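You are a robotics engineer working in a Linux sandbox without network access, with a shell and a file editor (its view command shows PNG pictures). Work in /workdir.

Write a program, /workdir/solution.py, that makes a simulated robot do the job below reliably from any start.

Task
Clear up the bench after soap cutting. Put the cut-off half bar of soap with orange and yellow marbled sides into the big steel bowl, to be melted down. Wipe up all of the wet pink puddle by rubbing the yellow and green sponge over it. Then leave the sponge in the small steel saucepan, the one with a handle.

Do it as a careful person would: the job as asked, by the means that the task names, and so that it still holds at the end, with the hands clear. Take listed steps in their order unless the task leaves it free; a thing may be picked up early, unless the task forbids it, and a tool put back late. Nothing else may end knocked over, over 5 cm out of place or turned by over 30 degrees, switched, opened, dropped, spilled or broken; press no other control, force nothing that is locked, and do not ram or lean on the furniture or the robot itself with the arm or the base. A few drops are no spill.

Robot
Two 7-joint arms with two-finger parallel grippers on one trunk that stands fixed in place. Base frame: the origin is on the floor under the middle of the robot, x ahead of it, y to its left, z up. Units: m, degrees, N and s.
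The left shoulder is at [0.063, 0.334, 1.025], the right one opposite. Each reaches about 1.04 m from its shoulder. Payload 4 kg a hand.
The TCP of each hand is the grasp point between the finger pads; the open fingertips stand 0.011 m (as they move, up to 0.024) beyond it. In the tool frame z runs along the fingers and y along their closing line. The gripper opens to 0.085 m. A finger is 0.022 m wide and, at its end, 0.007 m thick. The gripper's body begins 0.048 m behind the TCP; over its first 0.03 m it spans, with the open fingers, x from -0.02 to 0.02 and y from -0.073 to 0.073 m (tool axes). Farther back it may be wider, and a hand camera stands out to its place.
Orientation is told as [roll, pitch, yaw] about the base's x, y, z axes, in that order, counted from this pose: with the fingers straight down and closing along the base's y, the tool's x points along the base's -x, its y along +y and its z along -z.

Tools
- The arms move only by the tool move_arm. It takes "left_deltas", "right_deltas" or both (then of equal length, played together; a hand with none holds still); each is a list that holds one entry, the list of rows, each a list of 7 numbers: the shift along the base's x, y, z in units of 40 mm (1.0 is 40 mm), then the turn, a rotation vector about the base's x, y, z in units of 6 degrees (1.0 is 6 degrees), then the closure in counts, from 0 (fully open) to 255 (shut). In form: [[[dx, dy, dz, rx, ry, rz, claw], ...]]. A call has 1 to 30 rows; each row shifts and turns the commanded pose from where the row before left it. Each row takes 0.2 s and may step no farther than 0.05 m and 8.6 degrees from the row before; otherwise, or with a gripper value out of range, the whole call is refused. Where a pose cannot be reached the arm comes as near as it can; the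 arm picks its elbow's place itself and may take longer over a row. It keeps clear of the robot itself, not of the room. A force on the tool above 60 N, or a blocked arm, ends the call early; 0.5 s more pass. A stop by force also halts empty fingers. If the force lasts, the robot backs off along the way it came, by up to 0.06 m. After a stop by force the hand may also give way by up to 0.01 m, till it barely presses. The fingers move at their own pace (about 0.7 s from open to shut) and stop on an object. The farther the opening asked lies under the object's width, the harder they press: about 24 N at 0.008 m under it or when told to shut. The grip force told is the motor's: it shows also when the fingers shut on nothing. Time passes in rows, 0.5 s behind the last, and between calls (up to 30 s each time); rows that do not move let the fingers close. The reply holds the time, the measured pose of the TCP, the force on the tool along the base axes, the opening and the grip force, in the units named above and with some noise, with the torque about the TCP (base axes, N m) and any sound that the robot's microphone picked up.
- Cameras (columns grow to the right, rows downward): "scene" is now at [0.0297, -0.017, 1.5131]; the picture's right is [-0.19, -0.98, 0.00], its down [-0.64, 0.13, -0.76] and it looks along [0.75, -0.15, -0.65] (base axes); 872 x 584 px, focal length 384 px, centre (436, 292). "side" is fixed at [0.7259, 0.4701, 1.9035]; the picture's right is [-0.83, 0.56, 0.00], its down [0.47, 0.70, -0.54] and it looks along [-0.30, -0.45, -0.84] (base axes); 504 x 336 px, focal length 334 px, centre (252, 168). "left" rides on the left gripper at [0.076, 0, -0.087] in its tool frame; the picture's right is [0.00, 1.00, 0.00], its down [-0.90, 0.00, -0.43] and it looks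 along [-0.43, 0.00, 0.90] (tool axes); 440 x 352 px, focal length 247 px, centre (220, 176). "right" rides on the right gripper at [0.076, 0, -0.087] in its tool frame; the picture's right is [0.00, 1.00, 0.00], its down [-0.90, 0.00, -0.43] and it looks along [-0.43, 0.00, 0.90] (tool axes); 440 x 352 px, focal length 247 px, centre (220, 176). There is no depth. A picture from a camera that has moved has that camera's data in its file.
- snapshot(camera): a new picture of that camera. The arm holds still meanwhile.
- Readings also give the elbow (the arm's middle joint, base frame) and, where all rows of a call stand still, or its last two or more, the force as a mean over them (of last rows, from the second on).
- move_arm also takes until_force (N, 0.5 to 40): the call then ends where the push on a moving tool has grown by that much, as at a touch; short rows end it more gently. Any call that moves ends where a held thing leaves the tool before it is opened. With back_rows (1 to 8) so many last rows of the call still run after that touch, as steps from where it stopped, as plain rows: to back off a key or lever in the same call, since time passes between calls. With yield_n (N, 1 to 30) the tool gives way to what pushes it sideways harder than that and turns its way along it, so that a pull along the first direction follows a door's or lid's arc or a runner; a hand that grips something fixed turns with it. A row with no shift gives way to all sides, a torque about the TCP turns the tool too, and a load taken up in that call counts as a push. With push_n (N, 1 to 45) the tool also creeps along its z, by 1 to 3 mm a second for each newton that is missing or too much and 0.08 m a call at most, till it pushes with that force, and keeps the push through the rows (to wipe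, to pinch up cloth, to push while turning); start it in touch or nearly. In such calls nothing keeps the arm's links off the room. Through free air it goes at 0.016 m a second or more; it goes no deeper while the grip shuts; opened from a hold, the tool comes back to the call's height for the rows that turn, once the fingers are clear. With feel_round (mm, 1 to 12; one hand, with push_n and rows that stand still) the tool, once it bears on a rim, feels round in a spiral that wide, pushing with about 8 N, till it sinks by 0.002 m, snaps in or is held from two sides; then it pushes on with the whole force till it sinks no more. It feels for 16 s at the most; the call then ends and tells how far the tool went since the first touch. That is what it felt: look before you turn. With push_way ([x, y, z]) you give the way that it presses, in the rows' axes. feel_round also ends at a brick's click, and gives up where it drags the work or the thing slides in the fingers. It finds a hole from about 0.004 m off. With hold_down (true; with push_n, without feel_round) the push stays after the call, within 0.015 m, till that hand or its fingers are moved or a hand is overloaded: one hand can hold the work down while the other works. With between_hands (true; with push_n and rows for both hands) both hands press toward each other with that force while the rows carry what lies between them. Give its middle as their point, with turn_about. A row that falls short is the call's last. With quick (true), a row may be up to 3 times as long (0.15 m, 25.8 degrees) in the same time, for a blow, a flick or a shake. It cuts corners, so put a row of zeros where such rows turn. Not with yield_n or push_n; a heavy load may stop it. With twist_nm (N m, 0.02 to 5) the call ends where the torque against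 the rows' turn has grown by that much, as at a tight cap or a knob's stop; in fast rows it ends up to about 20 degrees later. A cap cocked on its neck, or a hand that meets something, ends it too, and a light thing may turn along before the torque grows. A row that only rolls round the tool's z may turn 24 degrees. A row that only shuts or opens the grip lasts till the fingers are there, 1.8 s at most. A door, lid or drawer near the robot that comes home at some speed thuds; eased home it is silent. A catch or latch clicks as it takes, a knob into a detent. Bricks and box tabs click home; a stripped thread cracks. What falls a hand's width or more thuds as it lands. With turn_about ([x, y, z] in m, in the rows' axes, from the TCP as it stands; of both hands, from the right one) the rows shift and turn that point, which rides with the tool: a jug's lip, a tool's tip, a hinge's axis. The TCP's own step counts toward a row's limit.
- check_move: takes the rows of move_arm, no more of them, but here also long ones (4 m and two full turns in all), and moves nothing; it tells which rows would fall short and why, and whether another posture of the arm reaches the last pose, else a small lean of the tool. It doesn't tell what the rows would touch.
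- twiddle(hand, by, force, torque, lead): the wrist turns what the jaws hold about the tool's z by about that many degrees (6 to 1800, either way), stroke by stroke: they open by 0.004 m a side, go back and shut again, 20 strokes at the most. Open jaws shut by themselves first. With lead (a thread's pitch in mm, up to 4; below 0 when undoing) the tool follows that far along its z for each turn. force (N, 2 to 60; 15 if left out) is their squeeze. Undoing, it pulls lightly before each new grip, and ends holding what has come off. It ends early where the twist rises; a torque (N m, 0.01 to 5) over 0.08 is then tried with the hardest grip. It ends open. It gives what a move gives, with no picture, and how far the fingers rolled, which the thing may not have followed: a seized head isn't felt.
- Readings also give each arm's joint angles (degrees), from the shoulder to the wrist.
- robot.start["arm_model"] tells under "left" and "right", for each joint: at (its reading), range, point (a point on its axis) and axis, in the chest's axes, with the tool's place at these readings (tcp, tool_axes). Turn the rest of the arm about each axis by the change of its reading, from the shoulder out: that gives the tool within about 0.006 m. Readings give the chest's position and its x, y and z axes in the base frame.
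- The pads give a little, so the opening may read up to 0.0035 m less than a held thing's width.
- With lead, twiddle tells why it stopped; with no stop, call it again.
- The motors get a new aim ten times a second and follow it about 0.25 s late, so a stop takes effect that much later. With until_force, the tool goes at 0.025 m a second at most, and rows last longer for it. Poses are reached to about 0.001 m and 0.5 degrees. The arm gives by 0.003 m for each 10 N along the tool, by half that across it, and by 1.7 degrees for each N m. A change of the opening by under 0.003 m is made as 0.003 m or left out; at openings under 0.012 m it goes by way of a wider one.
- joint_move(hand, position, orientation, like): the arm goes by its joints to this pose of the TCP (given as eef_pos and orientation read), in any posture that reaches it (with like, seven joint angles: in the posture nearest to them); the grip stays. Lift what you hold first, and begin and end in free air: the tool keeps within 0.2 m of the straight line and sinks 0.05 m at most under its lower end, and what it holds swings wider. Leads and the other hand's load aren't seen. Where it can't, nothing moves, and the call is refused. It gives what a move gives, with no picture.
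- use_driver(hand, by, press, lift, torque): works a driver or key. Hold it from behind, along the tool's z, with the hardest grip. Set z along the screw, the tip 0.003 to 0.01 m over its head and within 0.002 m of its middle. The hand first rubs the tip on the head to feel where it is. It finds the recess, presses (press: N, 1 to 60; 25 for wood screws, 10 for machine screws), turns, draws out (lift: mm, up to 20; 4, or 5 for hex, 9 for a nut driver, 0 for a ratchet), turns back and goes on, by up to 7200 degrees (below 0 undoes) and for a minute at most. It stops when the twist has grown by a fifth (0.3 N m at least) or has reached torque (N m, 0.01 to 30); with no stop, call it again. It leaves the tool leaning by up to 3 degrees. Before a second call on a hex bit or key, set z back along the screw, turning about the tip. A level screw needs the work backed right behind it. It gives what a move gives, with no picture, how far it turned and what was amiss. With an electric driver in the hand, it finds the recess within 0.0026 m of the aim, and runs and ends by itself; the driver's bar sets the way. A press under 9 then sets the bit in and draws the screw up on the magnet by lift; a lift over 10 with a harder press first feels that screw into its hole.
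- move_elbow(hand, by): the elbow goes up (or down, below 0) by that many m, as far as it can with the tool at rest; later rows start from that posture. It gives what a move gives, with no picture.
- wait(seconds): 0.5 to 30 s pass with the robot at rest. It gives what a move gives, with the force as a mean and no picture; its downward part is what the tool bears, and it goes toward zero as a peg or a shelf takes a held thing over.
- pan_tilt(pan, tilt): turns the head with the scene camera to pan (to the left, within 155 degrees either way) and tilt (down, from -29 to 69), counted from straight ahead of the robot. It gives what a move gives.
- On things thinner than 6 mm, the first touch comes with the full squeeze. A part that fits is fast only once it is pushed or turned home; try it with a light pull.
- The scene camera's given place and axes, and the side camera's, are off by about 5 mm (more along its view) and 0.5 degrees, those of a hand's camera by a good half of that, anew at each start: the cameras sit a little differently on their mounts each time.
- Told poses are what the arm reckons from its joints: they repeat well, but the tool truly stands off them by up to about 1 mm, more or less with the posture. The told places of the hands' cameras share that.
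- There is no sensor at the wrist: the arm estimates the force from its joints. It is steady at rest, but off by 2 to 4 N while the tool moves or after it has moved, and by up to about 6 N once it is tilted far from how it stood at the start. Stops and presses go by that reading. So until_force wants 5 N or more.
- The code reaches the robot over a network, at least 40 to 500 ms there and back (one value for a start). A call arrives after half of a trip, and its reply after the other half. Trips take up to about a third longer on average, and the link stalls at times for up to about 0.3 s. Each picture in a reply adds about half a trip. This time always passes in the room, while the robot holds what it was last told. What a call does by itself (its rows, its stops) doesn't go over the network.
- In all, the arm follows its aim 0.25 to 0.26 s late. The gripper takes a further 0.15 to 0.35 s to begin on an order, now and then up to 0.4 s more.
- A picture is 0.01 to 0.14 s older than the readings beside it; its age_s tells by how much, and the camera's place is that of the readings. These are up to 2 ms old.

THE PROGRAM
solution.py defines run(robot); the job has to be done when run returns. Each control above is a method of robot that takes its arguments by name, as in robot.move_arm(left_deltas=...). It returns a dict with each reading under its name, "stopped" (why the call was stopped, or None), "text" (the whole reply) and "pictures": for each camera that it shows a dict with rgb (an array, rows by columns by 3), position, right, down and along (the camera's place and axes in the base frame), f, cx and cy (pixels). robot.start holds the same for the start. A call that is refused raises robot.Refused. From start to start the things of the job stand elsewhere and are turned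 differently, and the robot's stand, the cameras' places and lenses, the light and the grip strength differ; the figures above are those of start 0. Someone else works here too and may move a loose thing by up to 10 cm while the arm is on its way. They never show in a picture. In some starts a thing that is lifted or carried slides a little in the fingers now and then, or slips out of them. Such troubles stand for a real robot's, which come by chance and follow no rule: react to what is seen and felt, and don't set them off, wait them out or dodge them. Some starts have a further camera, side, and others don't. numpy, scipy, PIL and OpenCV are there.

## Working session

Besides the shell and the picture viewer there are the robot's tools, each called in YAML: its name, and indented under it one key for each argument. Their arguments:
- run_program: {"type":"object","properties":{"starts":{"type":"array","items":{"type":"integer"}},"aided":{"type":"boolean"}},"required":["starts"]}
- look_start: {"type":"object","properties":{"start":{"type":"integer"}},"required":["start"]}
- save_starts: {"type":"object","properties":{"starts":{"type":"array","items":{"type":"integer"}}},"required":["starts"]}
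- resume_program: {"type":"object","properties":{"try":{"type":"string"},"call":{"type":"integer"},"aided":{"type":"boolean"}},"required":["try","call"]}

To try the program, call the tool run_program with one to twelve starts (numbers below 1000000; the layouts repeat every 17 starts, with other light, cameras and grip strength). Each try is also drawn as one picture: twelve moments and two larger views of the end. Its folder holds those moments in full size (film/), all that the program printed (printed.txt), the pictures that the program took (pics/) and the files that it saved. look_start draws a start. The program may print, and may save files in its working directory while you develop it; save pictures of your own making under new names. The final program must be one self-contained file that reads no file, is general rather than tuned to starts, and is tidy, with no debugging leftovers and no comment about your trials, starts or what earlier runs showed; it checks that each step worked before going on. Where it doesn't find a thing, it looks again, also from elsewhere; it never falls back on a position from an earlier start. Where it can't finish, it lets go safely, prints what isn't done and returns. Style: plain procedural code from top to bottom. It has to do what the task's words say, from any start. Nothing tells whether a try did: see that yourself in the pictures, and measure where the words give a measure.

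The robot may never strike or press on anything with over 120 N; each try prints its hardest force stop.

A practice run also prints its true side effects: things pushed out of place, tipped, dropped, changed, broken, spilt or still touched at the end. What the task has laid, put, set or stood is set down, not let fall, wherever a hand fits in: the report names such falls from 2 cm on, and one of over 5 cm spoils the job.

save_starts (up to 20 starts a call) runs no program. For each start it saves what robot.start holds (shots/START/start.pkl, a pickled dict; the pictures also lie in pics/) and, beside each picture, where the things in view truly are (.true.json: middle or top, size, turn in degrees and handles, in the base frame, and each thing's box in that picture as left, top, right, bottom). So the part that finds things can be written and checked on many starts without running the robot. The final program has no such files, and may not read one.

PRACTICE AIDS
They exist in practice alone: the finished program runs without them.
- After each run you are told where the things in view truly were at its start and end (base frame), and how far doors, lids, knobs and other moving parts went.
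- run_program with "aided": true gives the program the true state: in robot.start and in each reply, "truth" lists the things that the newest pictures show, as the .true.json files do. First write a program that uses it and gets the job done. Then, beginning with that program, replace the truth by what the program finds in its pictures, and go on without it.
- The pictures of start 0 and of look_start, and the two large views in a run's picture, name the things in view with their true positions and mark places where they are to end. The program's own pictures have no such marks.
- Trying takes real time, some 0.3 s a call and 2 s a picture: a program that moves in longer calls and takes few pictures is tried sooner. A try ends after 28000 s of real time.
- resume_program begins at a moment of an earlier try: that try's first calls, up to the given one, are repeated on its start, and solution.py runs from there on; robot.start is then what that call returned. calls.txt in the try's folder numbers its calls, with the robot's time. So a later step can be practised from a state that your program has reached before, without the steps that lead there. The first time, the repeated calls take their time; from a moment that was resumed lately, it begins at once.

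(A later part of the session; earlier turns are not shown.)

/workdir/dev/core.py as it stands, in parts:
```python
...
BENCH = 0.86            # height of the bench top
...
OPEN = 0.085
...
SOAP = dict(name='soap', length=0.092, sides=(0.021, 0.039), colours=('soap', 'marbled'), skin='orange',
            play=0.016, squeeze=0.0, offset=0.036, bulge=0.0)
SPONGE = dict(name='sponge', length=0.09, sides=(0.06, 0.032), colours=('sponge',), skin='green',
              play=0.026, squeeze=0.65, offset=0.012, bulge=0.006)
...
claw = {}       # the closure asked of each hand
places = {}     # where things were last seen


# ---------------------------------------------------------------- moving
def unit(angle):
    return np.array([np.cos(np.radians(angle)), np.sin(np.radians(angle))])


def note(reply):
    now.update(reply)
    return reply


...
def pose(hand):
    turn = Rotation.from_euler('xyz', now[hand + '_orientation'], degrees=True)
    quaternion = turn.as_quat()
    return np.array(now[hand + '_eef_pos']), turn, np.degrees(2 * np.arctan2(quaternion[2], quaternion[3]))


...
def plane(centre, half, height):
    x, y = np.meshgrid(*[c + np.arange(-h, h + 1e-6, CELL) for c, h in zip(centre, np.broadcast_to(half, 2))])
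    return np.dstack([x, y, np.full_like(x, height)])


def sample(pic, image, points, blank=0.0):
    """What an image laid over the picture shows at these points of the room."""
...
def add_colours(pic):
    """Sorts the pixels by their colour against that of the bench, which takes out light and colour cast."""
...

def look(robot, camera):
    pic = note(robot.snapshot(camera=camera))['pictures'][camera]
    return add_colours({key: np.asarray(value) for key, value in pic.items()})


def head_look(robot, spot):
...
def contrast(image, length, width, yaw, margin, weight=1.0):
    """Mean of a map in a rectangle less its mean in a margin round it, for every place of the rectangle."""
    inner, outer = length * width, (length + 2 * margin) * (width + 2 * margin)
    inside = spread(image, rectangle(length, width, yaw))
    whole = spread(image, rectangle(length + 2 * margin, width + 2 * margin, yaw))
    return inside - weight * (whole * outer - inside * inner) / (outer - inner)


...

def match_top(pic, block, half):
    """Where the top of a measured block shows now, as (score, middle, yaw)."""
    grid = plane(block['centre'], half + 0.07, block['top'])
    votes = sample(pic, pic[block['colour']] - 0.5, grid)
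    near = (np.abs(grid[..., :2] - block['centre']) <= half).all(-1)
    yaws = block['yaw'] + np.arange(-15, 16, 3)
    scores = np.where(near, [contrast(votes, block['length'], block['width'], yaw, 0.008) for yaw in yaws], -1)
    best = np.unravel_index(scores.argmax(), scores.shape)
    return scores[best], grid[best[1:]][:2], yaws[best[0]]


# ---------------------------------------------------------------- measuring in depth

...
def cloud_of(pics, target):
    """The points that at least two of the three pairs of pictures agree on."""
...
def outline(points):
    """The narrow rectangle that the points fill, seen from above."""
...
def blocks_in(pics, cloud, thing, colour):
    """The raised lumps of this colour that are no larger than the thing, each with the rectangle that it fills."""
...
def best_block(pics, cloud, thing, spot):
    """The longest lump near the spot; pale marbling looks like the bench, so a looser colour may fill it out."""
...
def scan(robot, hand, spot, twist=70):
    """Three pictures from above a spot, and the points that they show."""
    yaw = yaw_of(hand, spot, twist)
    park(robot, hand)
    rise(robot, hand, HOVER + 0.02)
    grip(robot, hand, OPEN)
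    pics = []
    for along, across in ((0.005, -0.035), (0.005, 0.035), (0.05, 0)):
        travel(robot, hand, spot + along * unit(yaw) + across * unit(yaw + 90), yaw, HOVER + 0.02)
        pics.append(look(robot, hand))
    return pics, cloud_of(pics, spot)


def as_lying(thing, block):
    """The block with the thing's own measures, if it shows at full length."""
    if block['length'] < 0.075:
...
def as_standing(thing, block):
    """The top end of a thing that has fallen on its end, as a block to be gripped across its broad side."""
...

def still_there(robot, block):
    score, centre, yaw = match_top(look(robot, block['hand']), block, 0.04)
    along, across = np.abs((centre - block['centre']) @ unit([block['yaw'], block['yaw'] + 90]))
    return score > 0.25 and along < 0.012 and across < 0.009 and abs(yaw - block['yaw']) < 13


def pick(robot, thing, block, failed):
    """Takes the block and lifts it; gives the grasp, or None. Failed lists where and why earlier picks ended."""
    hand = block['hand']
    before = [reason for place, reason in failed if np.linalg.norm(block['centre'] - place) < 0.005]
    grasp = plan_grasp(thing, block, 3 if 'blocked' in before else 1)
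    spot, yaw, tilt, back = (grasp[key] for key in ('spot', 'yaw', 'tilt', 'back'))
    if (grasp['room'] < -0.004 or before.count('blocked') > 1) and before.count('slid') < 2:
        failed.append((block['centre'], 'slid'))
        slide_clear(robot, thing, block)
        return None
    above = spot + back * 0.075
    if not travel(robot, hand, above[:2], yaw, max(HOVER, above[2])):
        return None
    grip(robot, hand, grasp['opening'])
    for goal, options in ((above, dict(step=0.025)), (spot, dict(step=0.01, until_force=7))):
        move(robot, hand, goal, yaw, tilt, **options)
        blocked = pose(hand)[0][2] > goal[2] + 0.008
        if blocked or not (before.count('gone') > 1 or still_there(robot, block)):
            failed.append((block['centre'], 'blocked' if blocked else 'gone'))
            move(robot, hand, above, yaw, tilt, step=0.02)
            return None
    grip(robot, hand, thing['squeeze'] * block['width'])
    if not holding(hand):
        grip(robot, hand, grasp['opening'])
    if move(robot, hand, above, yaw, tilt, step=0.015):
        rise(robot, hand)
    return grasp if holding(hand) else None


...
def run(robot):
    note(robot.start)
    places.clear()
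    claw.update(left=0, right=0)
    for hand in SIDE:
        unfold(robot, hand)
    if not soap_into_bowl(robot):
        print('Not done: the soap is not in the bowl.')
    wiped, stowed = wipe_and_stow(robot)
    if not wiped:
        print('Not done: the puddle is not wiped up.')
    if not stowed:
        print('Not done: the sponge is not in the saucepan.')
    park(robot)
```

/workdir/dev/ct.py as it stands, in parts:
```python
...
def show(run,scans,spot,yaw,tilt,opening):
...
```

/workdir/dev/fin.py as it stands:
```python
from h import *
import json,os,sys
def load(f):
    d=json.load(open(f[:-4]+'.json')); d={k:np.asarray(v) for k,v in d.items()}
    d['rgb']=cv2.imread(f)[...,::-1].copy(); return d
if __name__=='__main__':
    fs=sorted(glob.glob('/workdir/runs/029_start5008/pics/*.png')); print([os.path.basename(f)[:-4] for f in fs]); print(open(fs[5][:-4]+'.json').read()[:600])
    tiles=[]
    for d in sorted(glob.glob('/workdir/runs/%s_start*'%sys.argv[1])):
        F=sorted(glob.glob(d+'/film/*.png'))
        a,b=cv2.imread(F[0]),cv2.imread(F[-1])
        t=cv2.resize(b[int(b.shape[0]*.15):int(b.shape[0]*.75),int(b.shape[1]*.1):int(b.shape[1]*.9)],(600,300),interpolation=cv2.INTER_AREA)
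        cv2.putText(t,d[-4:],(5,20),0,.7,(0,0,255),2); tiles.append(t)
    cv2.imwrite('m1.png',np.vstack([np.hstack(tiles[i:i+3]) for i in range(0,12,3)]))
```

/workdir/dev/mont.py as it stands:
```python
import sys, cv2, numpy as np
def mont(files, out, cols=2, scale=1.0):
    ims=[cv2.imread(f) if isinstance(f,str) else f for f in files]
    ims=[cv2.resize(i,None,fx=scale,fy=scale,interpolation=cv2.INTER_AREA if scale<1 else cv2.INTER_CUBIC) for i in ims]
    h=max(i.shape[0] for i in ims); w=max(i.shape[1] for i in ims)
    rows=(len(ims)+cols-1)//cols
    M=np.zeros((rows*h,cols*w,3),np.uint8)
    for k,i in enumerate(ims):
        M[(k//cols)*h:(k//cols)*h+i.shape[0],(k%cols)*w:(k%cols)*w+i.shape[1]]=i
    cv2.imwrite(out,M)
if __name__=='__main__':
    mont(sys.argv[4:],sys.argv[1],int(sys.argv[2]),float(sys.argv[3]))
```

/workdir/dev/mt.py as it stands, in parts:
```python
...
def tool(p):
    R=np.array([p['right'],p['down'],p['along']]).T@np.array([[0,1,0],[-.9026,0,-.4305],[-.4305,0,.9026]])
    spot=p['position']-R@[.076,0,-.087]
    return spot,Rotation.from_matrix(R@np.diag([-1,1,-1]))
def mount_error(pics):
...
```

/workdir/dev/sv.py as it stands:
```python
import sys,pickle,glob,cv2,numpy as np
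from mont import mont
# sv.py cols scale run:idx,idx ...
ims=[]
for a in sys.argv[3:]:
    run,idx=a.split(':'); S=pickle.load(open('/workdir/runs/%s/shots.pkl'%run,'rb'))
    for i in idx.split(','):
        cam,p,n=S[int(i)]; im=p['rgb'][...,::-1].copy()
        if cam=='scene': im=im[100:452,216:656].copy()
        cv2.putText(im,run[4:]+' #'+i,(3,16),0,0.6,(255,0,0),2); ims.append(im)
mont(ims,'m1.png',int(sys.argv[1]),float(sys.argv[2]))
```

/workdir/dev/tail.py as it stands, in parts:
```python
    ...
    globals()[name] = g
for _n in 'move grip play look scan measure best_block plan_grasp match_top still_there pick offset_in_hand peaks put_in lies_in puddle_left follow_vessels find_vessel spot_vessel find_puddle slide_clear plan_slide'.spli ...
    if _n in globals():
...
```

```bash
cd /workdir/dev && python - <<'E'
s=open('core.py').read()
s=s.replace("""places = {}     # where things were last seen
""","""places = {}     # where things were last seen
mounts = {}     # how far each hand's camera sits off its told place, in the hand's axes
""")
s=s.replace("""    pic = note(robot.snapshot(camera=camera))['pictures'][camera]
    return add_colours({key: np.asarray(value) for key, value in pic.items()})
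""","""    pic = note(robot.snapshot(camera=camera))['pictures'][camera]
    pic = add_colours({key: np.asarray(value) for key, value in pic.items()})
    return corrected(pic, camera) if camera in mounts else pic
""")
s=s.replace('''def look(robot, camera):
''','''def mount_error(hand, pics):
    """How far the hand's camera sits off its told place, judged by where the open fingertips show."""
    spot, turn, _ = pose(hand)
    light = np.log(np.max([pic['rgb'].mean(-1) for pic in pics], 0) + 8)
    # points on the outline of a fingertip, each with the way out of it
    edge = np.array([(-0.011, y, -0.011, 0, 0, -1) for y in (0.044, 0.046, 0.048)]
                    + [(x, OPEN / 2, -0.011, 0, -1, 0) for x in (-0.006, -0.002, 0.002)]
                    + [(0.011, OPEN / 2, z, 0, -1, 0) for z in (-0.003, 0.005, 0.013)])
    edge = np.vstack([edge, edge * [1, -1, 1, 1, -1, 1]])
    errors = np.mgrid[-12:13, -12:13, -12:13].reshape(3, -1).T / 1000
    points = spot + turn.apply(edge[:, :3]) - turn.apply(errors)[:, None]
    outside, inside = (sample(pics[-1], light, points + way * turn.apply(edge[:, 3:])) for way in (0.001, -0.001))
    return errors[np.argmax(np.minimum(outside - inside, 1.5).mean(1) - 2000 * (errors ** 2).sum(1))]


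def corrected(pic, hand):
    return dict(pic, position=pic['position'] + pose(hand)[1].apply(mounts[hand]))


def look(robot, camera):
''')
s=s.replace("""        pics.append(look(robot, hand))
    return pics, cloud_of(pics, spot)
""","""        pics.append(look(robot, hand))
    if hand not in mounts:
        mounts[hand] = mount_error(hand, pics)
        pics = [corrected(pic, hand) for pic in pics]
    return pics, cloud_of(pics, spot)
""")
s=s.replace("""    places.clear()
""","""    places.clear()
    mounts.clear()
""")
open('core.py','w').write(s)
E
cat > mt3.py <<'E'
from mt import *
def one(d):
    out=[]
    for hand,thing in (('left',SOAP),('right',SPONGE)):
        fs=sorted(glob.glob(d+'/pics/*_%s.png'%hand)); P=[load(f) for f in fs]; e=None
        for i in range(1,len(P)-4):
            ts=[tool(q)[0] for q in P[i:i+5]]
            if not all(abs(t[2]-1.08)<.006 for t in ts[:3]) or ts[3][2]>1.0 or ts[4][2]>.92: continue
            m=(ts[0]+ts[1])[:2]/2; t=m-(ts[2][:2]-m)/9
            if e is None: e,_=mount_error(P[i:i+3])
            r=[]
            for ee in (0*e,e):
                ps=[add_colours(dict(q,position=q['position']+tool(q)[1].apply(ee))) for q in P[i:i+5]]
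                b=best_block(ps[:3],cloud_of(ps[:3],t),thing,t); b=b and as_lying(thing,b)
                if not b: break
                sc,c,y=match_top(ps[4],b,.04); r.append([sc*100,*((c-b['centre'])@unit([b['yaw'],b['yaw']+90])*1e3),y-b['yaw']])
            else: out.append((os.path.basename(d),fs[i+4],thing['name'],np.array(r)))
    return out
if __name__=='__main__':
    R=sum(Pool(2).map(one,sorted(sum([glob.glob('/workdir/runs/%s_*'%k) for k in('020','024','025','029')],[]))),[])
    pickle.dump(R,open('mt3.pkl','wb'))
    for n in('soap','sponge'):
        A=np.array([r[3] for r in R if r[2]==n]); print(n,len(A)); 
        for k in (0,1): print(np.percentile(A[:,k],[10,50,90],axis=0).round().tolist())
    for r in R:
        if (r[3][:,0]<40).any() or (np.abs(r[3][:,1:])>[8,6,9]).any(): print(r[0],r[1][-12:-4],r[3].round().astype(int).tolist())
E
PR=2000 CL=1.5 python mt3.py
```

```text
soap 73
[[34.0, -8.0, -2.0, -3.0], [67.0, -3.0, 0.0, 0.0], [80.0, 4.0, 12.0, 0.0]]
[[32.0, -8.0, -1.0, -3.0], [68.0, -4.0, 1.0, 0.0], [82.0, 7.0, 5.0, 0.0]]
sponge 47
[[71.0, -4.0, -4.0, 0.0], [87.0, 1.0, -0.0, 0.0], [93.0, 4.0, 2.0, 3.0]]
[[88.0, 2.0, -2.0, 0.0], [92.0, 3.0, -0.0, 0.0], [93.0, 5.0, 1.0, 3.0]]
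020_start1010 027_left [[14, 33, 21, -9], [14, 34, 17, -3]]
020_start1111 027_left [[10, 31, 26, -6], [10, 32, 24, -3]]
020_start1212 027_left [[89, 3, 3, 0], [84, -8, 3, -3]]
020_start303 027_left [[46, 16, -17, 0], [46, 16, -17, 0]]
020_start303 054_left [[66, -13, -1, 0], [65, -12, 2, 0]]
020_start404 027_left [[60, 1, 2, 0], [59, -9, 2, 0]]
020_start808 027_left [[8, -5, 26, -9], [8, -6, 17, 9]]
020_start909 026_left [[4, -9, 20, -6], [5, -2, 21, -6]]
020_start909 053_left [[60, -10, -2, 0], [60, -7, 1, 0]]
020_start909 14_right [[88, 1, -6, 0], [92, 4, -3, 0]]
024_start3001 027_left [[69, -9, 1, 0], [71, -7, 2, 0]]
024_start404 027_left [[57, 1, 2, 0], [53, -9, 2, -3]]
025_start4011 026_left [[66, -4, -1, 0], [63, -8, -1, -3]]
025_start4012 027_left [[76, 0, 0, 0], [72, -9, 1, 0]]
025_start4012 88_right [[82, -5, -7, 0], [87, -4, 0, 0]]
025_start4015 133_left [[51, -4, -7, 9], [41, 10, 2, 0]]
025_start4015 150_left [[54, -12, -1, -3], [54, -8, 4, 0]]
025_start4016 027_left [[13, 35, 14, -12], [14, 37, 10, 0]]
025_start4017 027_left [[55, -8, 0, 0], [55, -7, 2, 0]]
025_start4018 027_left [[32, 9, 18, 12], [30, 7, 17, 12]]
029_start5002 027_left [[40, 40, -1, -3], [41, 40, -1, -3]]
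029_start5003 027_left [[5, 0, 55, 9], [6, 6, 41, -15]]
029_start5007 045_left [[57, -15, -1, 0], [61, -8, -1, 0]]
029_start5008 06_right [[92, 2, -8, 0], [95, 5, -3, 0]]
029_start5009 027_left [[87, 0, -7, 0], [86, 3, 2, 0]]
029_start5009 89_right [[79, 8, -3, 0], [91, 1, -1, 0]]
029_start5010 026_left [[73, -8, -1, 0], [76, -6, 0, 0]]
029_start5011 026_left [[7, 2, 13, 15], [7, 16, -20, 12]]
029_start5012 052_left [[65, 18, -2, 3], [64, -3, 3, 0]]
```

```bash
cd /workdir/dev && cat > mt4.py <<'E'
from mt import *
def ratio(pic,block):
    grid = plane(block['centre'], 0.11, block['top'])
    votes = sample(pic, pic[block['colour']] - 0.5, grid)
    distance = np.linalg.norm(grid[..., :2] - block['centre'], axis=-1)
    scores = np.array([contrast(votes, block['length'], block['width'], block['yaw'] + turn, 0.008) for turn in range(-15, 16, 3)])
    n=scores[2:-2, distance < 0.007].max(); return n, n/scores[:, distance < 0.05].max()
def one(d):
    out=[]
    for hand,thing in (('left',SOAP),('right',SPONGE)):
        fs=sorted(glob.glob(d+'/pics/*_%s.png'%hand)); P=[load(f) for f in fs]; e=None
        for i in range(1,len(P)-4):
            ts=[tool(q)[0] for q in P[i:i+5]]
            if not all(abs(t[2]-1.08)<.006 for t in ts[:3]) or ts[3][2]>1.05: continue
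            m=(ts[0]+ts[1])[:2]/2; t=m-(ts[2][:2]-m)/9
            if e is None: e,_=mount_error(P[i:i+3])
            ps=[add_colours(dict(q,position=q['position']+tool(q)[1].apply(e))) for q in P[i:i+5]]
            b=best_block(ps[:3],cloud_of(ps[:3],t),thing,t); places['soap']=t; b=b and (as_lying(thing,b) or as_standing(thing,b))
            if not b: continue
            for k in (3,4) if ts[4][2]<ts[3][2]-.03 else (3,):
                sc,c,y=match_top(ps[k],b,.04); out.append((os.path.basename(d),fs[i+k],b['colour'],np.array([sc*100,*((c-b['centre'])@unit([b['yaw'],b['yaw']+90])*1e3),y-b['yaw']]),ratio(ps[k],b)))
    return out
if __name__=='__main__':
    R=sum(Pool(2).map(one,sorted(sum([glob.glob('/workdir/runs/%s_*'%k) for k in('017','018','020','024','025','026','027','029')],[]))),[])
    print(len(R))
    for r in sorted(R,key=lambda r:r[4][1]):
        old=r[3][0]>25 and (np.abs(r[3][1:])<[12,9,13]).all()
        if not old or r[4][1]<.93 or r[4][0]<.35: print(r[0],r[1][-12:-4],r[2],r[3].round().astype(int).tolist(),'old',int(old),'near %.2f ratio %.2f'%r[4])
E
PR=2000 CL=1.5 python mt4.py
```

```text
389
026_start16 086_left marbled [48, -15, -23, 15] old 0 near -0.05 ratio -0.10
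029_start5011 026_left orange [7, 16, -20, 12] old 0 near -0.01 ratio -0.09
018_start12 026_left orange [19, 31, 25, 6] old 0 near 0.00 ratio 0.00
020_start1111 027_left orange [10, 32, 24, -3] old 0 near 0.00 ratio 0.00
025_start4018 027_left orange [30, 7, 17, 12] old 0 near 0.00 ratio 0.00
029_start5003 027_left orange [6, 6, 41, -15] old 0 near 0.00 ratio 0.00
020_start808 027_left orange [8, -6, 17, 9] old 0 near 0.00 ratio 0.00
018_start8 027_left orange [21, 32, 22, 6] old 0 near 0.00 ratio 0.00
017_start0 026_left orange [6, 14, 32, -15] old 0 near 0.00 ratio 0.00
026_start16 070_left marbled [39, -14, -26, 15] old 0 near 0.00 ratio 0.00
020_start1010 027_left orange [14, 34, 17, -3] old 0 near 0.00 ratio 0.03
017_start16 022_left orange [59, 34, 17, -3] old 0 near 0.09 ratio 0.13
020_start303 027_left orange [46, 16, -17, 0] old 0 near 0.10 ratio 0.22
025_start4016 027_left orange [14, 37, 10, 0] old 0 near 0.07 ratio 0.49
029_start5002 027_left orange [41, 40, -1, -3] old 0 near 0.30 ratio 0.72
027_start8 086_left marbled [58, 9, -4, 6] old 1 near 0.43 ratio 0.74
020_start909 026_left orange [5, -2, 21, -6] old 0 near 0.04 ratio 0.79
020_start303 054_left orange [65, -12, 2, 0] old 1 near 0.60 ratio 0.92
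024_start404 027_left orange [53, -9, 2, -3] old 1 near 0.49 ratio 0.93
```

```bash
cd /workdir/dev && python - <<'E'
s=open('core.py').read()
a=s.index('def match_top('); b=s.index('# ---------------------------------------------------------------- measuring in depth')
s=s[:a]+'''def still_there(pic, block):
    """Whether the top of a measured block fits the picture about as well at its place as anywhere round it."""
    grid = plane(block['centre'], 0.11, block['top'])
    votes = sample(pic, pic[block['colour']] - 0.5, grid)
    distance = np.linalg.norm(grid[..., :2] - block['centre'], axis=-1)
    yaws = block['yaw'] + np.arange(-15, 16, 3)
    scores = np.array([contrast(votes, block['length'], block['width'], yaw, 0.008) for yaw in yaws])
    return scores[2:-2, distance < 0.007].max() > max(0.25, 0.85 * scores[:, distance < 0.05].max())


'''+s[b:]
a=s.index('def still_there(robot, block)'); b=s.index('def pick(')
s=s[:a]+s[b:]
s=s.replace("still_there(robot, block)","still_there(look(robot, hand), block)")
open('core.py','w').write(s)
t=open('tail.py').read()
t=t.replace("match_top still_there","mount_error still_there")
open('tail.py','w').write(t)
E
grep -n "still_there\|match_top\|mounts" core.py; awk 'length>120' core.py; cat core.py tail.py > ../solution.py; cat ev.py
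```

```text
35:mounts = {}     # how far each hand's camera sits off its told place, in the hand's axes
226:    return dict(pic, position=pic['position'] + pose(hand)[1].apply(mounts[hand]))
232:    return corrected(pic, camera) if camera in mounts else pic
396:def still_there(pic, block):
499:    if hand not in mounts:
500:        mounts[hand] = mount_error(hand, pics)
722:        if blocked or not (before.count('gone') > 1 or still_there(look(robot, hand), block)):
991:    mounts.clear()
import sys,glob,re
# compact event list per run
for d in sorted(sum([glob.glob('/workdir/runs/'+a) for a in sys.argv[1:]],[]),key=lambda d:(d.split('_start')[0],int(d.split('_start')[1]))):
    o=[]; last=''
    for l in open(d+'/out.txt'):
        m=re.match(r'\s*([\d.]+) #(\d+) (\w+)(.*?) -> (.*)',l)
        if not m: continue
        t,k,n,a,r=m.groups()
        if n=='plan_grasp':
            g=dict(re.findall(r'(\w+)=(\[.*?\]|\S+?)[ }]',r)); o.append('G#%s(r%d o%d l%s)'%(k,float(g['room'])*1e3,float(g['offset'])*1e3,g['tilt']) if g else 'G-')
        elif n=='match_top': last=r
        elif n=='still_there' and r!='True': o.append('MOVED#%s(%s)'%(k,last[1:6]))
        elif n=='measure' and r=='None': o.append('NOBLOCK#'+k)
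        elif n=='pick' and r=='None': o.append('NOPICK')
        elif n=='put_in': o.append('put' if r=='True' else 'NOPUT')
        elif n=='lies_in' and r=='True': o.append('IN')
        elif n=='plan_slide': o.append('DRAG#%s:%s'%(k,r))
        elif n=='offset_in_hand': o.append('h%d'%(float(r)*1e3))
        elif n=='puddle_left': o.append('dry' if r.startswith('[[]') else 'WET#'+k)
        elif n in('move','play','grip'):
            z=re.search(r' at \[\S+ \S+ (\S+)\]',r).group(1)
            if 'left the tool' in r or 'held thing' in r: o.append('SLIP#%s@%s'%(k,z))
            elif 'changed by' in r: o.append('t'+z[2:])
            elif 'stopped' in r: o.append('STOP#%s@%s'%(k,z))
            x=re.search(r' f\d+ (.*)',r).group(1)
            if x and 'stopped' not in x and 'stops so far' not in x: o.append('[%s]'%x[:60])
    print(d.split('/')[-1],' '.join(o))
```

run_program:
  starts: [5008,5007,5012,5004,5006,5010]

```text
start 5008: the program ran to its end; ended at 186 s after 128 calls; force stops 0; side effects: none; picture: runs/030_start5008/film.png
truly, at the start (base frame, m): marbled soap half bar middle [0.469, 0.408, 0.879], turned 88.0 degrees; steel mixing bowl middle [0.62, 0.09, 0.922], turned -90.0 degrees; sponge middle [0.492, -0.204, 0.876]; milk pan middle [0.544, -0.521, 0.909], turned -129.0 degrees; tar soap bar middle [0.54, 0.267, 0.9], turned -90.0 degrees; tar soap bar middle [0.536, 0.261, 0.873], turned -90.0 degrees; plain soap bar middle [0.579, 0.423, 0.929], turned -90.0 degrees
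truly, at the end (base frame, m): marbled soap half bar middle [0.613, 0.098, 0.882], turned -112.0 degrees; steel mixing bowl middle [0.62, 0.09, 0.922], turned -90.0 degrees; sponge middle [0.593, -0.465, 0.881]; milk pan middle [0.544, -0.521, 0.909], turned -129.0 degrees; plain soap bar middle [0.579, 0.423, 0.929], turned -90.0 degrees; clay soap bar middle [0.558, 0.564, 0.893], turned -90.0 degrees; plain soap bar middle [0.577, 0.44, 0.9], turned -90.0 degrees; clay soap bar middle [0.58, 0.564, 0.893], turned -90.0 degrees; rose soap bar middle [0.602, 0.565, 0.893], turned -90.0 degrees; plain soap bar middle [0.577, 0.441, 0.873], turned -90.0 degrees; rose soap bar middle [0.622, 0.564, 0.892], turned -90.0 degrees; sage soap bar middle [0.645, 0.46, 0.893], turned -90.0 degrees; rose soap bar middle [0.645, 0.564, 0.892], turned -90.0 degrees; tar soap bar middle [0.54, 0.267, 0.9], turned -90.0 degrees; sage soap bar middle [0.669, 0.459, 0.893], turned -90.0 degrees; charcoal soap bar middle [0.63, 0.349, 0.893], turned -90.0 degrees
truly, parts that move: press ram slides from 0 (shut) to 38 (open) mm: -0 at the start, -0 to -0 on the way, -0 at the end; press lever turns from 0 (shut) to 90 (open) degrees: -0 at the start, -0 to -0 on the way, -0 at the end; kitchen scale tare button slides from 0 (shut) to 2 (open) mm: -0 at the start, -0 to -0 on the way, -0 at the end; pink pigment pump slides from 0 (shut) to 13 (open) mm: -0 at the start, -0 to -0 on the way, -0 at the end

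start 5007: the program ran to its end; ended at 195 s after 112 calls; force stops 0; side effects: none; picture: runs/030_start5007/film.png
truly, at the start (base frame, m): marbled soap half bar middle [0.496, 0.459, 0.879], turned -90.0 degrees; steel mixing bowl middle [0.62, 0.14, 0.922], turned -90.0 degrees; sponge middle [0.634, -0.244, 0.876]; milk pan middle [0.529, -0.533, 0.909], turned -119.0 degrees; tar soap bar middle [0.54, 0.317, 0.9], turned -90.0 degrees; tar soap bar middle [0.536, 0.311, 0.873], turned -90.0 degrees
truly, at the end (base frame, m): marbled soap half bar middle [0.614, 0.147, 0.883], turned -70.0 degrees; steel mixing bowl middle [0.62, 0.14, 0.922], turned -90.0 degrees; sponge middle [0.569, -0.47, 0.881]; milk pan middle [0.529, -0.533, 0.909], turned -119.0 degrees; plain soap bar middle [0.579, 0.473, 0.929], turned -90.0 degrees; plain soap bar middle [0.577, 0.49, 0.9], turned -90.0 degrees; clay soap bar middle [0.558, 0.614, 0.893], turned -90.0 degrees; plain soap bar middle [0.577, 0.491, 0.873], turned -90.0 degrees; clay soap bar middle [0.58, 0.614, 0.893], turned -90.0 degrees; tar soap bar middle [0.54, 0.317, 0.9], turned -90.0 degrees; rose soap bar middle [0.602, 0.615, 0.893], turned -90.0 degrees; sage soap bar middle [0.645, 0.51, 0.893], turned -90.0 degrees; charcoal soap bar middle [0.63, 0.399, 0.893], turned -90.0 degrees; rose soap bar middle [0.622, 0.614, 0.892], turned -90.0 degrees; tar soap bar middle [0.536, 0.311, 0.873], turned -90.0 degrees; sage soap bar middle [0.669, 0.509, 0.893], turned -90.0 degrees
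truly, parts that move: press ram slides from 0 (shut) to 38 (open) mm: -0 at the start, -0 to -0 on the way, -0 at the end; press lever turns from 0 (shut) to 90 (open) degrees: -0 at the start, -0 to -0 on the way, -0 at the end; kitchen scale tare button slides from 0 (shut) to 2 (open) mm: -0 at the start, -0 to -0 on the way, -0 at the end

start 5012: the program ran to its end; ended at 173 s after 111 calls; force stops 0; side effects: none; picture: runs/030_start5012/film.png
truly, at the start (base frame, m): marbled soap half bar middle [0.521, 0.419, 0.879], turned 87.0 degrees; steel mixing bowl middle [0.67, 0.09, 0.922], turned -90.0 degrees; sponge middle [0.549, -0.142, 0.876]; milk pan middle [0.612, -0.407, 0.909], turned 141.0 degrees; tar soap bar middle [0.59, 0.267, 0.9], turned -90.0 degrees; tar soap bar middle [0.586, 0.261, 0.873], turned -90.0 degrees
truly, at the end (base frame, m): marbled soap half bar middle [0.665, 0.087, 0.883], turned 108.0 degrees; steel mixing bowl middle [0.67, 0.09, 0.922], turned -90.0 degrees; sponge middle [0.668, -0.458, 0.881]; milk pan middle [0.612, -0.407, 0.909], turned 141.0 degrees; plain soap bar middle [0.629, 0.423, 0.929], turned -90.0 degrees; clay soap bar middle [0.608, 0.564, 0.893], turned -90.0 degrees; plain soap bar middle [0.627, 0.44, 0.9], turned -90.0 degrees; clay soap bar middle [0.63, 0.564, 0.893], turned -90.0 degrees; plain soap bar middle [0.627, 0.441, 0.873], turned -90.0 degrees; rose soap bar middle [0.652, 0.565, 0.893], turned -90.0 degrees; rose soap bar middle [0.672, 0.564, 0.892], turned -90.0 degrees; tar soap bar middle [0.59, 0.267, 0.9], turned -90.0 degrees; sage soap bar middle [0.695, 0.46, 0.893], turned -90.0 degrees; rose soap bar middle [0.695, 0.564, 0.892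], turned -90.0 degrees; charcoal soap bar middle [0.679, 0.349, 0.893], turned -90.0 degrees; sage soap bar middle [0.719, 0.459, 0.893], turned -90.0 degrees
truly, parts that move: press ram slides from 0 (shut) to 38 (open) mm: -0 at the start, -0 to -0 on the way, -0 at the end; press lever turns from 0 (shut) to 90 (open) degrees: -0 at the start, -0 to -0 on the way, -0 at the end; kitchen scale tare button slides from 0 (shut) to 2 (open) mm: -0 at the start, -0 to -0 on the way, -0 at the end; pink pigment pump slides from 0 (shut) to 13 (open) mm: -0 at the start, -0 to -0 on the way, -0 at the end

start 5004: the program ran to its end; ended at 267 s after 170 calls; force stops 0; side effects: none; picture: runs/030_start5004/film.png
truly, at the start (base frame, m): marbled soap half bar middle [0.496, 0.409, 0.879], turned -90.0 degrees; steel mixing bowl middle [0.62, 0.09, 0.922], turned -90.0 degrees; sponge middle [0.536, -0.179, 0.876]; milk pan middle [0.558, -0.536, 0.909], turned -17.0 degrees; tar soap bar middle [0.54, 0.267, 0.9], turned -90.0 degrees; tar soap bar middle [0.536, 0.261, 0.873], turned -90.0 degrees
truly, at the end (base frame, m): marbled soap half bar middle [0.479, 0.378, 0.906], turned -19.0 degrees; steel mixing bowl middle [0.62, 0.09, 0.922], turned -90.0 degrees; sponge middle [0.483, -0.513, 0.881]; milk pan middle [0.558, -0.536, 0.909], turned -17.0 degrees; plain soap bar middle [0.579, 0.423, 0.929], turned -90.0 degrees; clay soap bar middle [0.558, 0.564, 0.893], turned -90.0 degrees; plain soap bar middle [0.577, 0.44, 0.9], turned -90.0 degrees; clay soap bar middle [0.58, 0.564, 0.893], turned -90.0 degrees; rose soap bar middle [0.602, 0.565, 0.893], turned -90.0 degrees; plain soap bar middle [0.577,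 0.441, 0.873], turned -90.0 degrees; rose soap bar middle [0.622, 0.564, 0.892], turned -90.0 degrees; sage soap bar middle [0.645, 0.46, 0.893], turned -90.0 degrees; rose soap bar middle [0.645, 0.564, 0.892], turned -90.0 degrees; tar soap bar middle [0.54, 0.267, 0.9], turned -90.0 degrees; sage soap bar middle [0.669, 0.459, 0.893], turned -90.0 degrees; charcoal soap bar middle [0.63, 0.349, 0.893], turned -90.0 degrees
truly, parts that move: press ram slides from 0 (shut) to 38 (open) mm: -0 at the start, -0 to -0 on the way, -0 at the end; press lever turns from 0 (shut) to 90 (open) degrees: -0 at the start, -0 to -0 on the way, -0 at the end; kitchen scale tare button slides from 0 (shut) to 2 (open) mm: -0 at the start, -0 to -0 on the way, -0 at the end
Not done: the soap is not in the bowl.

start 5006: the program ran to its end; ended at 185 s after 112 calls; force stops 0; side effects: none; picture: runs/030_start5006/film.png
truly, at the start (base frame, m): marbled soap half bar middle [0.487, 0.435, 0.879], turned 85.0 degrees; steel mixing bowl middle [0.62, 0.09, 0.922], turned -90.0 degrees; sponge middle [0.518, -0.215, 0.876]; milk pan middle [0.553, -0.629, 0.909], turned -158.0 degrees; tar soap bar middle [0.54, 0.267, 0.9], turned -90.0 degrees; tar soap bar middle [0.536, 0.261, 0.873], turned -90.0 degrees
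truly, at the end (base frame, m): marbled soap half bar middle [0.613, 0.084, 0.883], turned 105.0 degrees; steel mixing bowl middle [0.62, 0.09, 0.922], turned -90.0 degrees; sponge middle [0.624, -0.606, 0.881]; milk pan middle [0.553, -0.629, 0.909], turned -158.0 degrees; plain soap bar middle [0.579, 0.423, 0.929], turned -90.0 degrees; clay soap bar middle [0.558, 0.564, 0.893], turned -90.0 degrees; plain soap bar middle [0.577, 0.44, 0.9], turned -90.0 degrees; clay soap bar middle [0.58, 0.564, 0.893], turned -90.0 degrees; rose soap bar middle [0.602, 0.565, 0.893], turned -90.0 degrees; plain soap bar middle [0.577, 0.441, 0.873], turned -90.0 degrees; rose soap bar middle [0.622, 0.564, 0.892], turned -90.0 degrees; sage soap bar middle [0.645, 0.46, 0.893], turned -90.0 degrees; rose soap bar middle [0.645, 0.564, 0.892], turned -90.0 degrees; tar soap bar middle [0.54, 0.267, 0.9], turned -90.0 degrees; sage soap bar middle [0.669, 0.459, 0.893], turned -90.0 degrees; charcoal soap bar middle [0.63, 0.349, 0.893], turned -90.0 degrees
truly, parts that move: press ram slides from 0 (shut) to 38 (open) mm: -0 at the start, -0 to -0 on the way, -0 at the end; press lever turns from 0 (shut) to 90 (open) degrees: -0 at the start, -0 to -0 on the way, -0 at the end; kitchen scale tare button slides from 0 (shut) to 2 (open) mm: -0 at the start, -0 to -0 on the way, -0 at the end; pink pigment pump slides from 0 (shut) to 13 (open) mm: -0 at the start, -0 to -0 on the way, -0 at the end

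start 5010: the program ran to its end; ended at 182 s after 111 calls; force stops 0; side effects: none; picture: runs/030_start5010/film.png
truly, at the start (base frame, m): marbled soap half bar middle [0.546, 0.459, 0.879], turned -90.0 degrees; steel mixing bowl middle [0.67, 0.14, 0.922], turned -90.0 degrees; sponge middle [0.576, -0.094, 0.876]; milk pan middle [0.547, -0.323, 0.909], turned -88.0 degrees; tar soap bar middle [0.59, 0.317, 0.9], turned -90.0 degrees; tar soap bar middle [0.586, 0.311, 0.873], turned -90.0 degrees
truly, at the end (base frame, m): marbled soap half bar middle [0.666, 0.14, 0.883], turned -68.0 degrees; steel mixing bowl middle [0.67, 0.14, 0.922], turned -90.0 degrees; sponge middle [0.549, -0.252, 0.881]; milk pan middle [0.547, -0.323, 0.909], turned -88.0 degrees; plain soap bar middle [0.629, 0.473, 0.929], turned -90.0 degrees; plain soap bar middle [0.627, 0.49, 0.9], turned -90.0 degrees; clay soap bar middle [0.608, 0.614, 0.893], turned -90.0 degrees; plain soap bar middle [0.627, 0.491, 0.873], turned -90.0 degrees; tar soap bar middle [0.59, 0.317, 0.9], turned -90.0 degrees; clay soap bar middle [0.63, 0.614, 0.893], turned -90.0 degrees; rose soap bar middle [0.652, 0.615, 0.893], turned -90.0 degrees; tar soap bar middle [0.586, 0.311, 0.873], turned -90.0 degrees; sage soap bar middle [0.695, 0.51, 0.893], turned -90.0 degrees; rose soap bar middle [0.672, 0.614, 0.892], turned -90.0 degrees; charcoal soap bar middle [0.68, 0.399, 0.893], turned -90.0 degrees; rose soap bar middle [0.695, 0.614, 0.892], turned -90.0 degrees
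truly, parts that move: press ram slides from 0 (shut) to 38 (open) mm: -0 at the start, -0 to -0 on the way, -0 at the end; press lever turns from 0 (shut) to 90 (open) degrees: -0 at the start, -0 to -0 on the way, -0 at the end; kitchen scale tare button slides from 0 (shut) to 2 (open) mm: -0 at the start, -0 to -0 on the way, -0 at the end
```

```bash
cd /workdir/dev && python ev.py '030_*' | cut -c1-400; grep -h mount_error ../runs/030_*/out.txt; grep -nE "best_block|measure|pick|plan_grasp|left the|peaks" ../runs/030_start5004/out.txt | cut -c1-230 | head -40; python sv.py 4 1 030_start5004:7,8,9,10,11,12,13,14
```

```text
030_start5004 G#5(r7 o27 l[-6 0]) SLIP#7@0.978 NOPICK SLIP#7@1.014 NOBLOCK#16 NOBLOCK#26 NOBLOCK#29 G#47(r50 o0 l[0 0]) t900 t901 dry h-2 h-2 t903 put IN
030_start5006 G#5(r7 o9 l[-6 0]) h11 t910 put IN G#21(r43 o0 l[0 0]) t901 t901 dry h1 h1 t909 t906 put IN
030_start5007 G#5(r6 o27 l[0 0]) h28 t905 put IN G#21(r4 o-12 l[0 0]) t900 t900 dry h-8 h-8 t905 put IN
030_start5008 G#5(r9 o9 l[0 0]) SLIP#7@1.060 NOPICK G#10(r11 o0 l[-6 0]) h-9 t904 put IN G#26(r1000 o0 l[0 0]) t901 t899 dry h-1 h0 t904 put IN
030_start5010 G#5(r5 o18 l[-6 0]) h19 t905 put IN G#21(r24 o0 l[0 0]) t902 t900 dry h0 h-1 t904 put IN
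030_start5012 G#5(r8 o0 l[-6 0]) h1 t904 put IN G#21(r44 o0 l[0 0]) t900 t900 dry h0 h0 t905 put IN
  28.9 #5 mount_error[] -> [0.000 0.000 -0.001]
 167.9 #43 mount_error[] -> [-0.004 -0.001 0.002]
  27.1 #5 mount_error[] -> [-0.004 -0.006 0.005]
  85.8 #17 mount_error[] -> [0.001 0.003 -0.001]
  26.7 #5 mount_error[] -> [0.000 -0.002 0.004]
  89.4 #17 mount_error[] -> [0.000 -0.001 -0.001]
  23.7 #5 mount_error[] -> [-0.005 -0.005 0.000]
  95.3 #22 mount_error[] -> [0.002 -0.003 0.001]
  25.8 #5 mount_error[] -> [-0.001 -0.003 0.004]
  85.3 #17 mount_error[] -> [0.001 0.002 -0.001]
  25.1 #5 mount_error[] -> [0.000 0.003 -0.001]
  79.2 #17 mount_error[] -> [0.001 0.001 -0.006]
1:  13.0 #0 peaks[] -> [[0.727 [0.609 0.081]]]
4:  17.0 #1 peaks[] -> [[0.520 [0.616 0.092]]]
7:  22.0 #2 peaks[] -> [[0.878 [0.504 0.412]] [0.420 [0.552 0.590]] [0.385 [0.740 0.716]]]
15:  28.9 #5 best_block[[0.504 0.412]] -> {centre=[0.496 0.409] yaw=71 length=0.087 width=0.022 top=0.898}
16:  28.9 #5 measure[[0.504 0.412]] -> {centre=[0.496 0.409] yaw=71 length=0.092 width=0.022 top=0.899}
18:  28.9 #5 plan_grasp[] -> {room=0.007 spot=[0.486 0.384 0.901] yaw=71 tilt=[-6 0] opening=0.038 offset=0.027}
26:  42.7 #7 move[[0.478 0.386 0.976] 71 [-6 0]] -> False at [0.478 0.386 0.978] [-6. -0. 71.] F[ 2. -1.  1.] w0.000 f21 stopped in row 5 (left hand): the held thing left the tool; the comman
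27:  42.7 #7 pick[] -> None
29:  43.7 #7 move[[0.478 0.386 1.080]] -> False at [0.478 0.386 1.014] [-4. -0. 71.] F[ 0. -0. -1.] w0.000 f25 stopped in row 2 (left hand): the held thing left the tool; the comman
36:  51.0 #10 best_block[[0.496 0.409]] -> {centre=[0.479 0.382] yaw=75 length=0.036 width=0.022 top=0.951}
43:  58.7 #13 best_block[[0.479 0.382]] -> {centre=[0.476 0.380] yaw=79 length=0.034 width=0.026 top=0.953}
50:  66.4 #16 best_block[[0.476 0.380]] -> {centre=[0.477 0.379] yaw=73 length=0.036 width=0.022 top=0.951}
51:  66.4 #16 measure[[0.496 0.409]] -> None
53:  74.0 #17 peaks[] -> [[0.474 [0.486 0.380]] [0.416 [0.554 0.592]] [0.383 [0.740 0.716]]]
60:  82.5 #20 best_block[[0.486 0.380]] -> {centre=[0.478 0.379] yaw=70 length=0.042 width=0.023 top=0.952}
67:  90.0 #23 best_block[[0.478 0.379]] -> {centre=[0.477 0.381] yaw=93 length=0.034 width=0.027 top=0.952}
74:  97.5 #26 best_block[[0.477 0.381]] -> {centre=[0.477 0.379] yaw=73 length=0.035 width=0.022 top=0.951}
75:  97.5 #26 measure[[0.486 0.380]] -> None
82: 107.4 #29 best_block[[0.554 0.592]] -> None
83: 107.4 #29 measure[[0.554 0.592]] -> None
85: 111.8 #30 peaks[] -> [[0.468 [0.480 0.378]] [0.375 [0.716 -0.686]]]
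86: 114.3 #31 peaks[] -> [[0.459 [0.482 0.378]] [0.434 [0.550 0.590]] [0.402 [0.732 0.710]] [0.308 [0.718 -0.694]]]
88: 117.1 #32 peaks[] -> [[0.565 [0.740 0.692]]]
91: 122.4 #33 peaks[] -> [[0.551 [0.734 0.694]]]
94: 128.6 #34 peaks[] -> [[0.277 [0.480 0.396]] [0.263 [0.816 0.230]]]
97: 134.3 #35 peaks[] -> [[0.254 [0.734 -0.692]]]
100: 139.4 #36 peaks[] -> [[0.268 [0.730 -0.692]]]
103: 146.3 #37 peaks[] -> []
105: 152.5 #38 peaks[] -> [[0.851 [0.479 -0.509]] [0.684 [0.819 -0.079]] [0.657 [0.689 0.333]] [0.614 [0.651 0.109]]]
108: 155.7 #39 peaks[] -> [[0.585 [0.485 -0.515]]]
120: 172.7 #44 peaks[] -> [[0.805 [0.526 -0.180]] [0.258 [0.798 -0.084]]]
127: 180.1 #47 best_block[[0.526 -0.180]] -> {centre=[0.536 -0.179] yaw=84 length=0.088 width=0.059 top=0.892}
128: 180.1 #47 measure[[0.526 -0.180]] -> {centre=[0.536 -0.179] yaw=84 length=0.090 width=0.059 top=0.892}
129: 180.1 #47 plan_grasp[] -> {room=0.050 spot=[0.536 -0.179 0.894] yaw=264 tilt=[0 0] opening=0.085 offset=0.000}
139: 195.1 #49 pick[] -> {room=0.050 spot=[0.536 -0.179 0.894] yaw=264 tilt=[0 0] opening=0.085 offset=0.000}
140: 196.4 #50 peaks[] -> [[0.709 [0.605 0.087]]]
142: 196.4 #50 peaks[] -> [[0.855 [0.479 -0.511]] [0.649 [0.691 0.333]] [0.621 [0.725 -0.345]] [0.619 [0.819 -0.077]] [0.609 [0.691 0.169]] [0.606 [0.765 0.655]]]
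158: 239.8 #52 peaks[] -> [[0.708 [0.605 0.087]]]
160: 239.8 #52 peaks[] -> [[0.646 [0.691 0.333]] [0.643 [0.819 -0.077]] [0.625 [0.625 0.145]] [0.602 [0.765 0.655]]]
166: 243.7 #53 peaks[] -> [[0.649 [0.486 -0.512]]]
```

View /workdir/dev/m1.png

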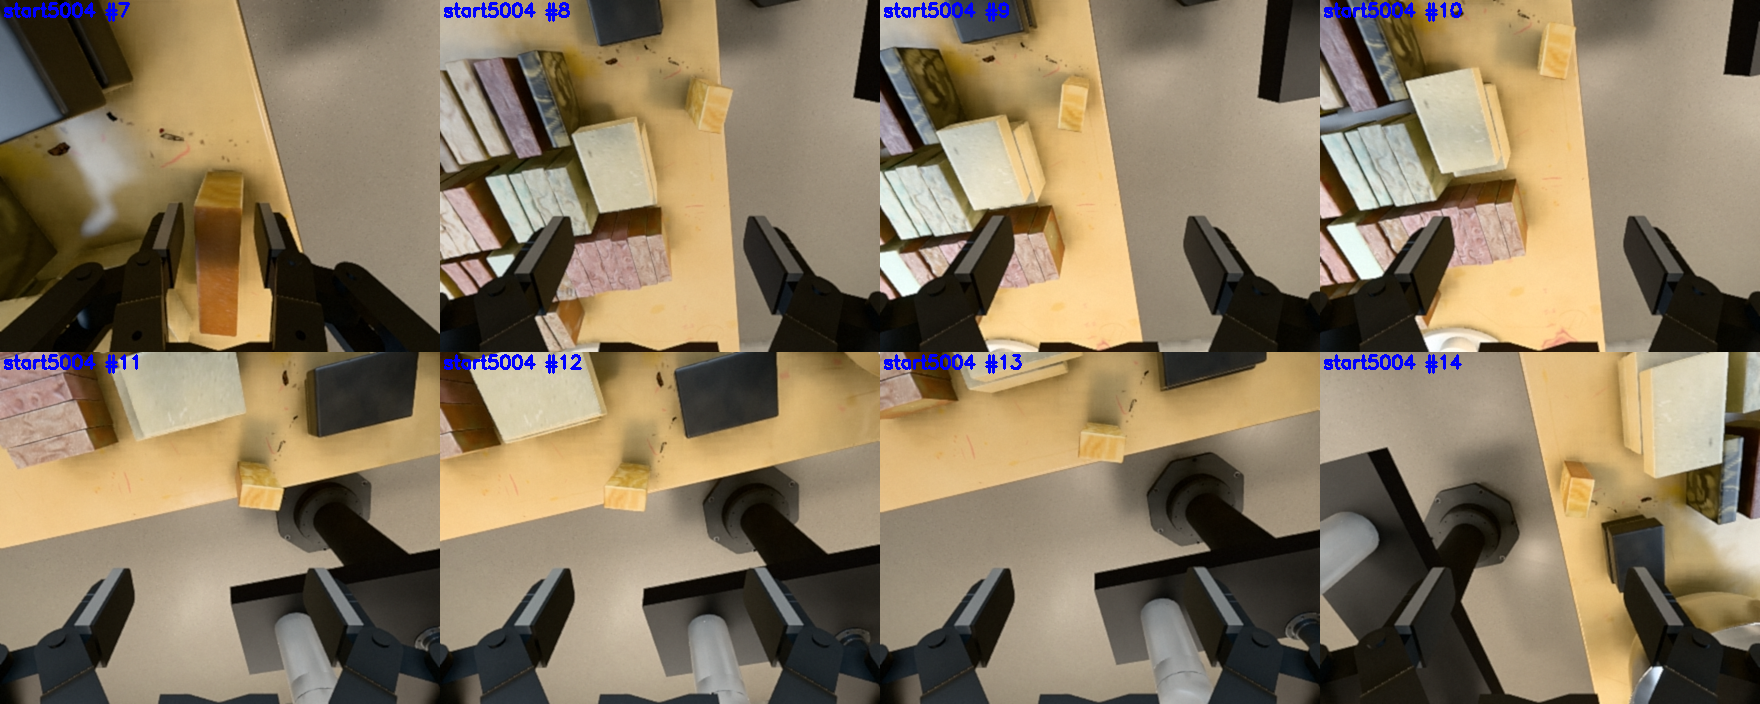

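```bash
cd /workdir/dev && cat > oe3.py <<'E'
from mt import *
def one(d):
    out=[]
    fs=sorted(glob.glob(d+'/pics/*_left.png')); P=[load(f) for f in fs]; e=None; i=1
    while i<len(P)-2:
        ts=[tool(q)[0] for q in P[i:i+3]]
        if not all(abs(t[2]-1.08)<.006 for t in ts): i+=1; continue
        m=(ts[0]+ts[1])[:2]/2; t=m-(ts[2][:2]-m)/9
        ps=[add_colours(q) for q in P[i:i+3]]; cl=cloud_of(ps,t)
        best=best_block(ps,cl,SOAP,t)
        for col in ('soap','marbled'):
          for block in blocks_in(ps,cl,SOAP,col):
            h=block['points'][:,2]; end=outline(block['points'][h>np.percentile(h,97)-.015])
            err=np.array([end['length']-.039,end['width']-.021,end['top']-BENCH-.092])
            if np.abs(err).max()<.016:
                lev=cl[np.abs(cl[:,2]-end['top'])<.015]; dist=np.linalg.norm(lev[:,:2]-end['centre'],axis=1)
                out.append((os.path.basename(d),fs[i][-12:-9],col,best is not None and np.linalg.norm(best['centre']-block['centre'])<1e-6,end['centre'].round(3).tolist(),(err*1e3).round().tolist(),round(np.ptp(h)*1e3),round(np.mean(dist[dist<.04]<.027),2)))
        i+=3
    return out
if __name__=='__main__':
    R=sum(Pool(2).map(one,sorted(sum([glob.glob('/workdir/runs/%s_*'%k) for k in('016','017','018','020','024','025','026','027','029','030')],[]))),[])
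    print(len(R))
    for r in R: print(*r)
E
python oe3.py | cut -c1-150
```

```text
36
017_start4 035 marbled False [0.488, 0.361] [7.0, 4.0, -0.0] 12 0.8
018_start16 038 marbled False [0.506, 0.294] [-8.0, 1.0, 2.0] 87 0.9
018_start16 051 soap False [0.498, 0.303] [-4.0, -14.0, -4.0] 83 0.8
018_start16 051 marbled True [0.503, 0.303] [-4.0, -7.0, -1.0] 84 0.93
018_start8 065 marbled True [0.571, 0.31] [-5.0, 5.0, -6.0] 46 1.0
018_start8 073 soap False [0.579, 0.308] [-6.0, 6.0, -7.0] 79 0.96
018_start8 073 marbled True [0.573, 0.308] [-4.0, 7.0, -7.0] 80 0.99
018_start8 081 soap False [0.575, 0.31] [-6.0, 7.0, -7.0] 76 0.99
018_start8 081 marbled True [0.575, 0.309] [-2.0, 8.0, -5.0] 77 0.99
018_start8 123 soap False [0.577, 0.309] [-11.0, -3.0, -6.0] 61 0.96
018_start8 123 marbled True [0.57, 0.311] [-2.0, 6.0, -5.0] 72 1.0
018_start8 131 soap False [0.58, 0.307] [-10.0, 5.0, -5.0] 74 0.95
018_start8 131 marbled True [0.574, 0.308] [-3.0, 7.0, -3.0] 75 1.0
018_start8 139 soap False [0.575, 0.31] [-6.0, 7.0, -8.0] 78 0.98
018_start8 139 marbled True [0.574, 0.309] [-1.0, 8.0, -6.0] 80 0.99
026_start16 048 marbled False [0.506, 0.294] [-9.0, 1.0, 1.0] 87 0.9
026_start16 061 soap False [0.498, 0.303] [-4.0, -14.0, -3.0] 83 0.83
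026_start16 061 marbled True [0.504, 0.302] [-4.0, -2.0, 0.0] 84 0.97
026_start16 077 soap False [0.498, 0.3] [-7.0, -12.0, -2.0] 85 0.81
026_start16 077 marbled True [0.504, 0.301] [-4.0, -1.0, -0.0] 85 0.96
026_start16 092 soap False [0.498, 0.302] [-4.0, -14.0, -2.0] 83 0.82
026_start16 092 marbled True [0.504, 0.303] [-4.0, -3.0, -0.0] 86 0.97
027_start8 074 soap False [0.576, 0.308] [-13.0, -6.0, -6.0] 28 0.98
027_start8 074 marbled True [0.571, 0.309] [-5.0, 5.0, -4.0] 54 1.0
030_start5004 035 soap False [0.478, 0.383] [-12.0, -7.0, -0.0] 5 1.0
030_start5004 035 marbled True [0.479, 0.382] [-2.0, 1.0, -0.0] 6 1.0
030_start5004 044 soap False [0.478, 0.383] [-12.0, -8.0, 1.0] 6 1.0
030_start5004 044 marbled True [0.476, 0.38] [-5.0, 4.0, 1.0] 25 1.0
030_start5004 052 soap False [0.477, 0.382] [-9.0, -6.0, -0.0] 6 1.0
030_start5004 052 marbled True [0.477, 0.378] [-3.0, 1.0, -0.0] 7 1.0
030_start5004 063 soap False [0.478, 0.383] [-11.0, -6.0, -0.0] 4 1.0
030_start5004 063 marbled True [0.478, 0.379] [2.0, 2.0, -0.0] 7 1.0
030_start5004 072 soap False [0.477, 0.384] [-12.0, -8.0, 0.0] 5 1.0
030_start5004 072 marbled True [0.476, 0.381] [-5.0, 4.0, 0.0] 27 1.0
030_start5004 080 soap False [0.477, 0.382] [-8.0, -6.0, -0.0] 7 1.0
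030_start5004 080 marbled True [0.477, 0.379] [-4.0, 1.0, -0.0] 7 1.0
```

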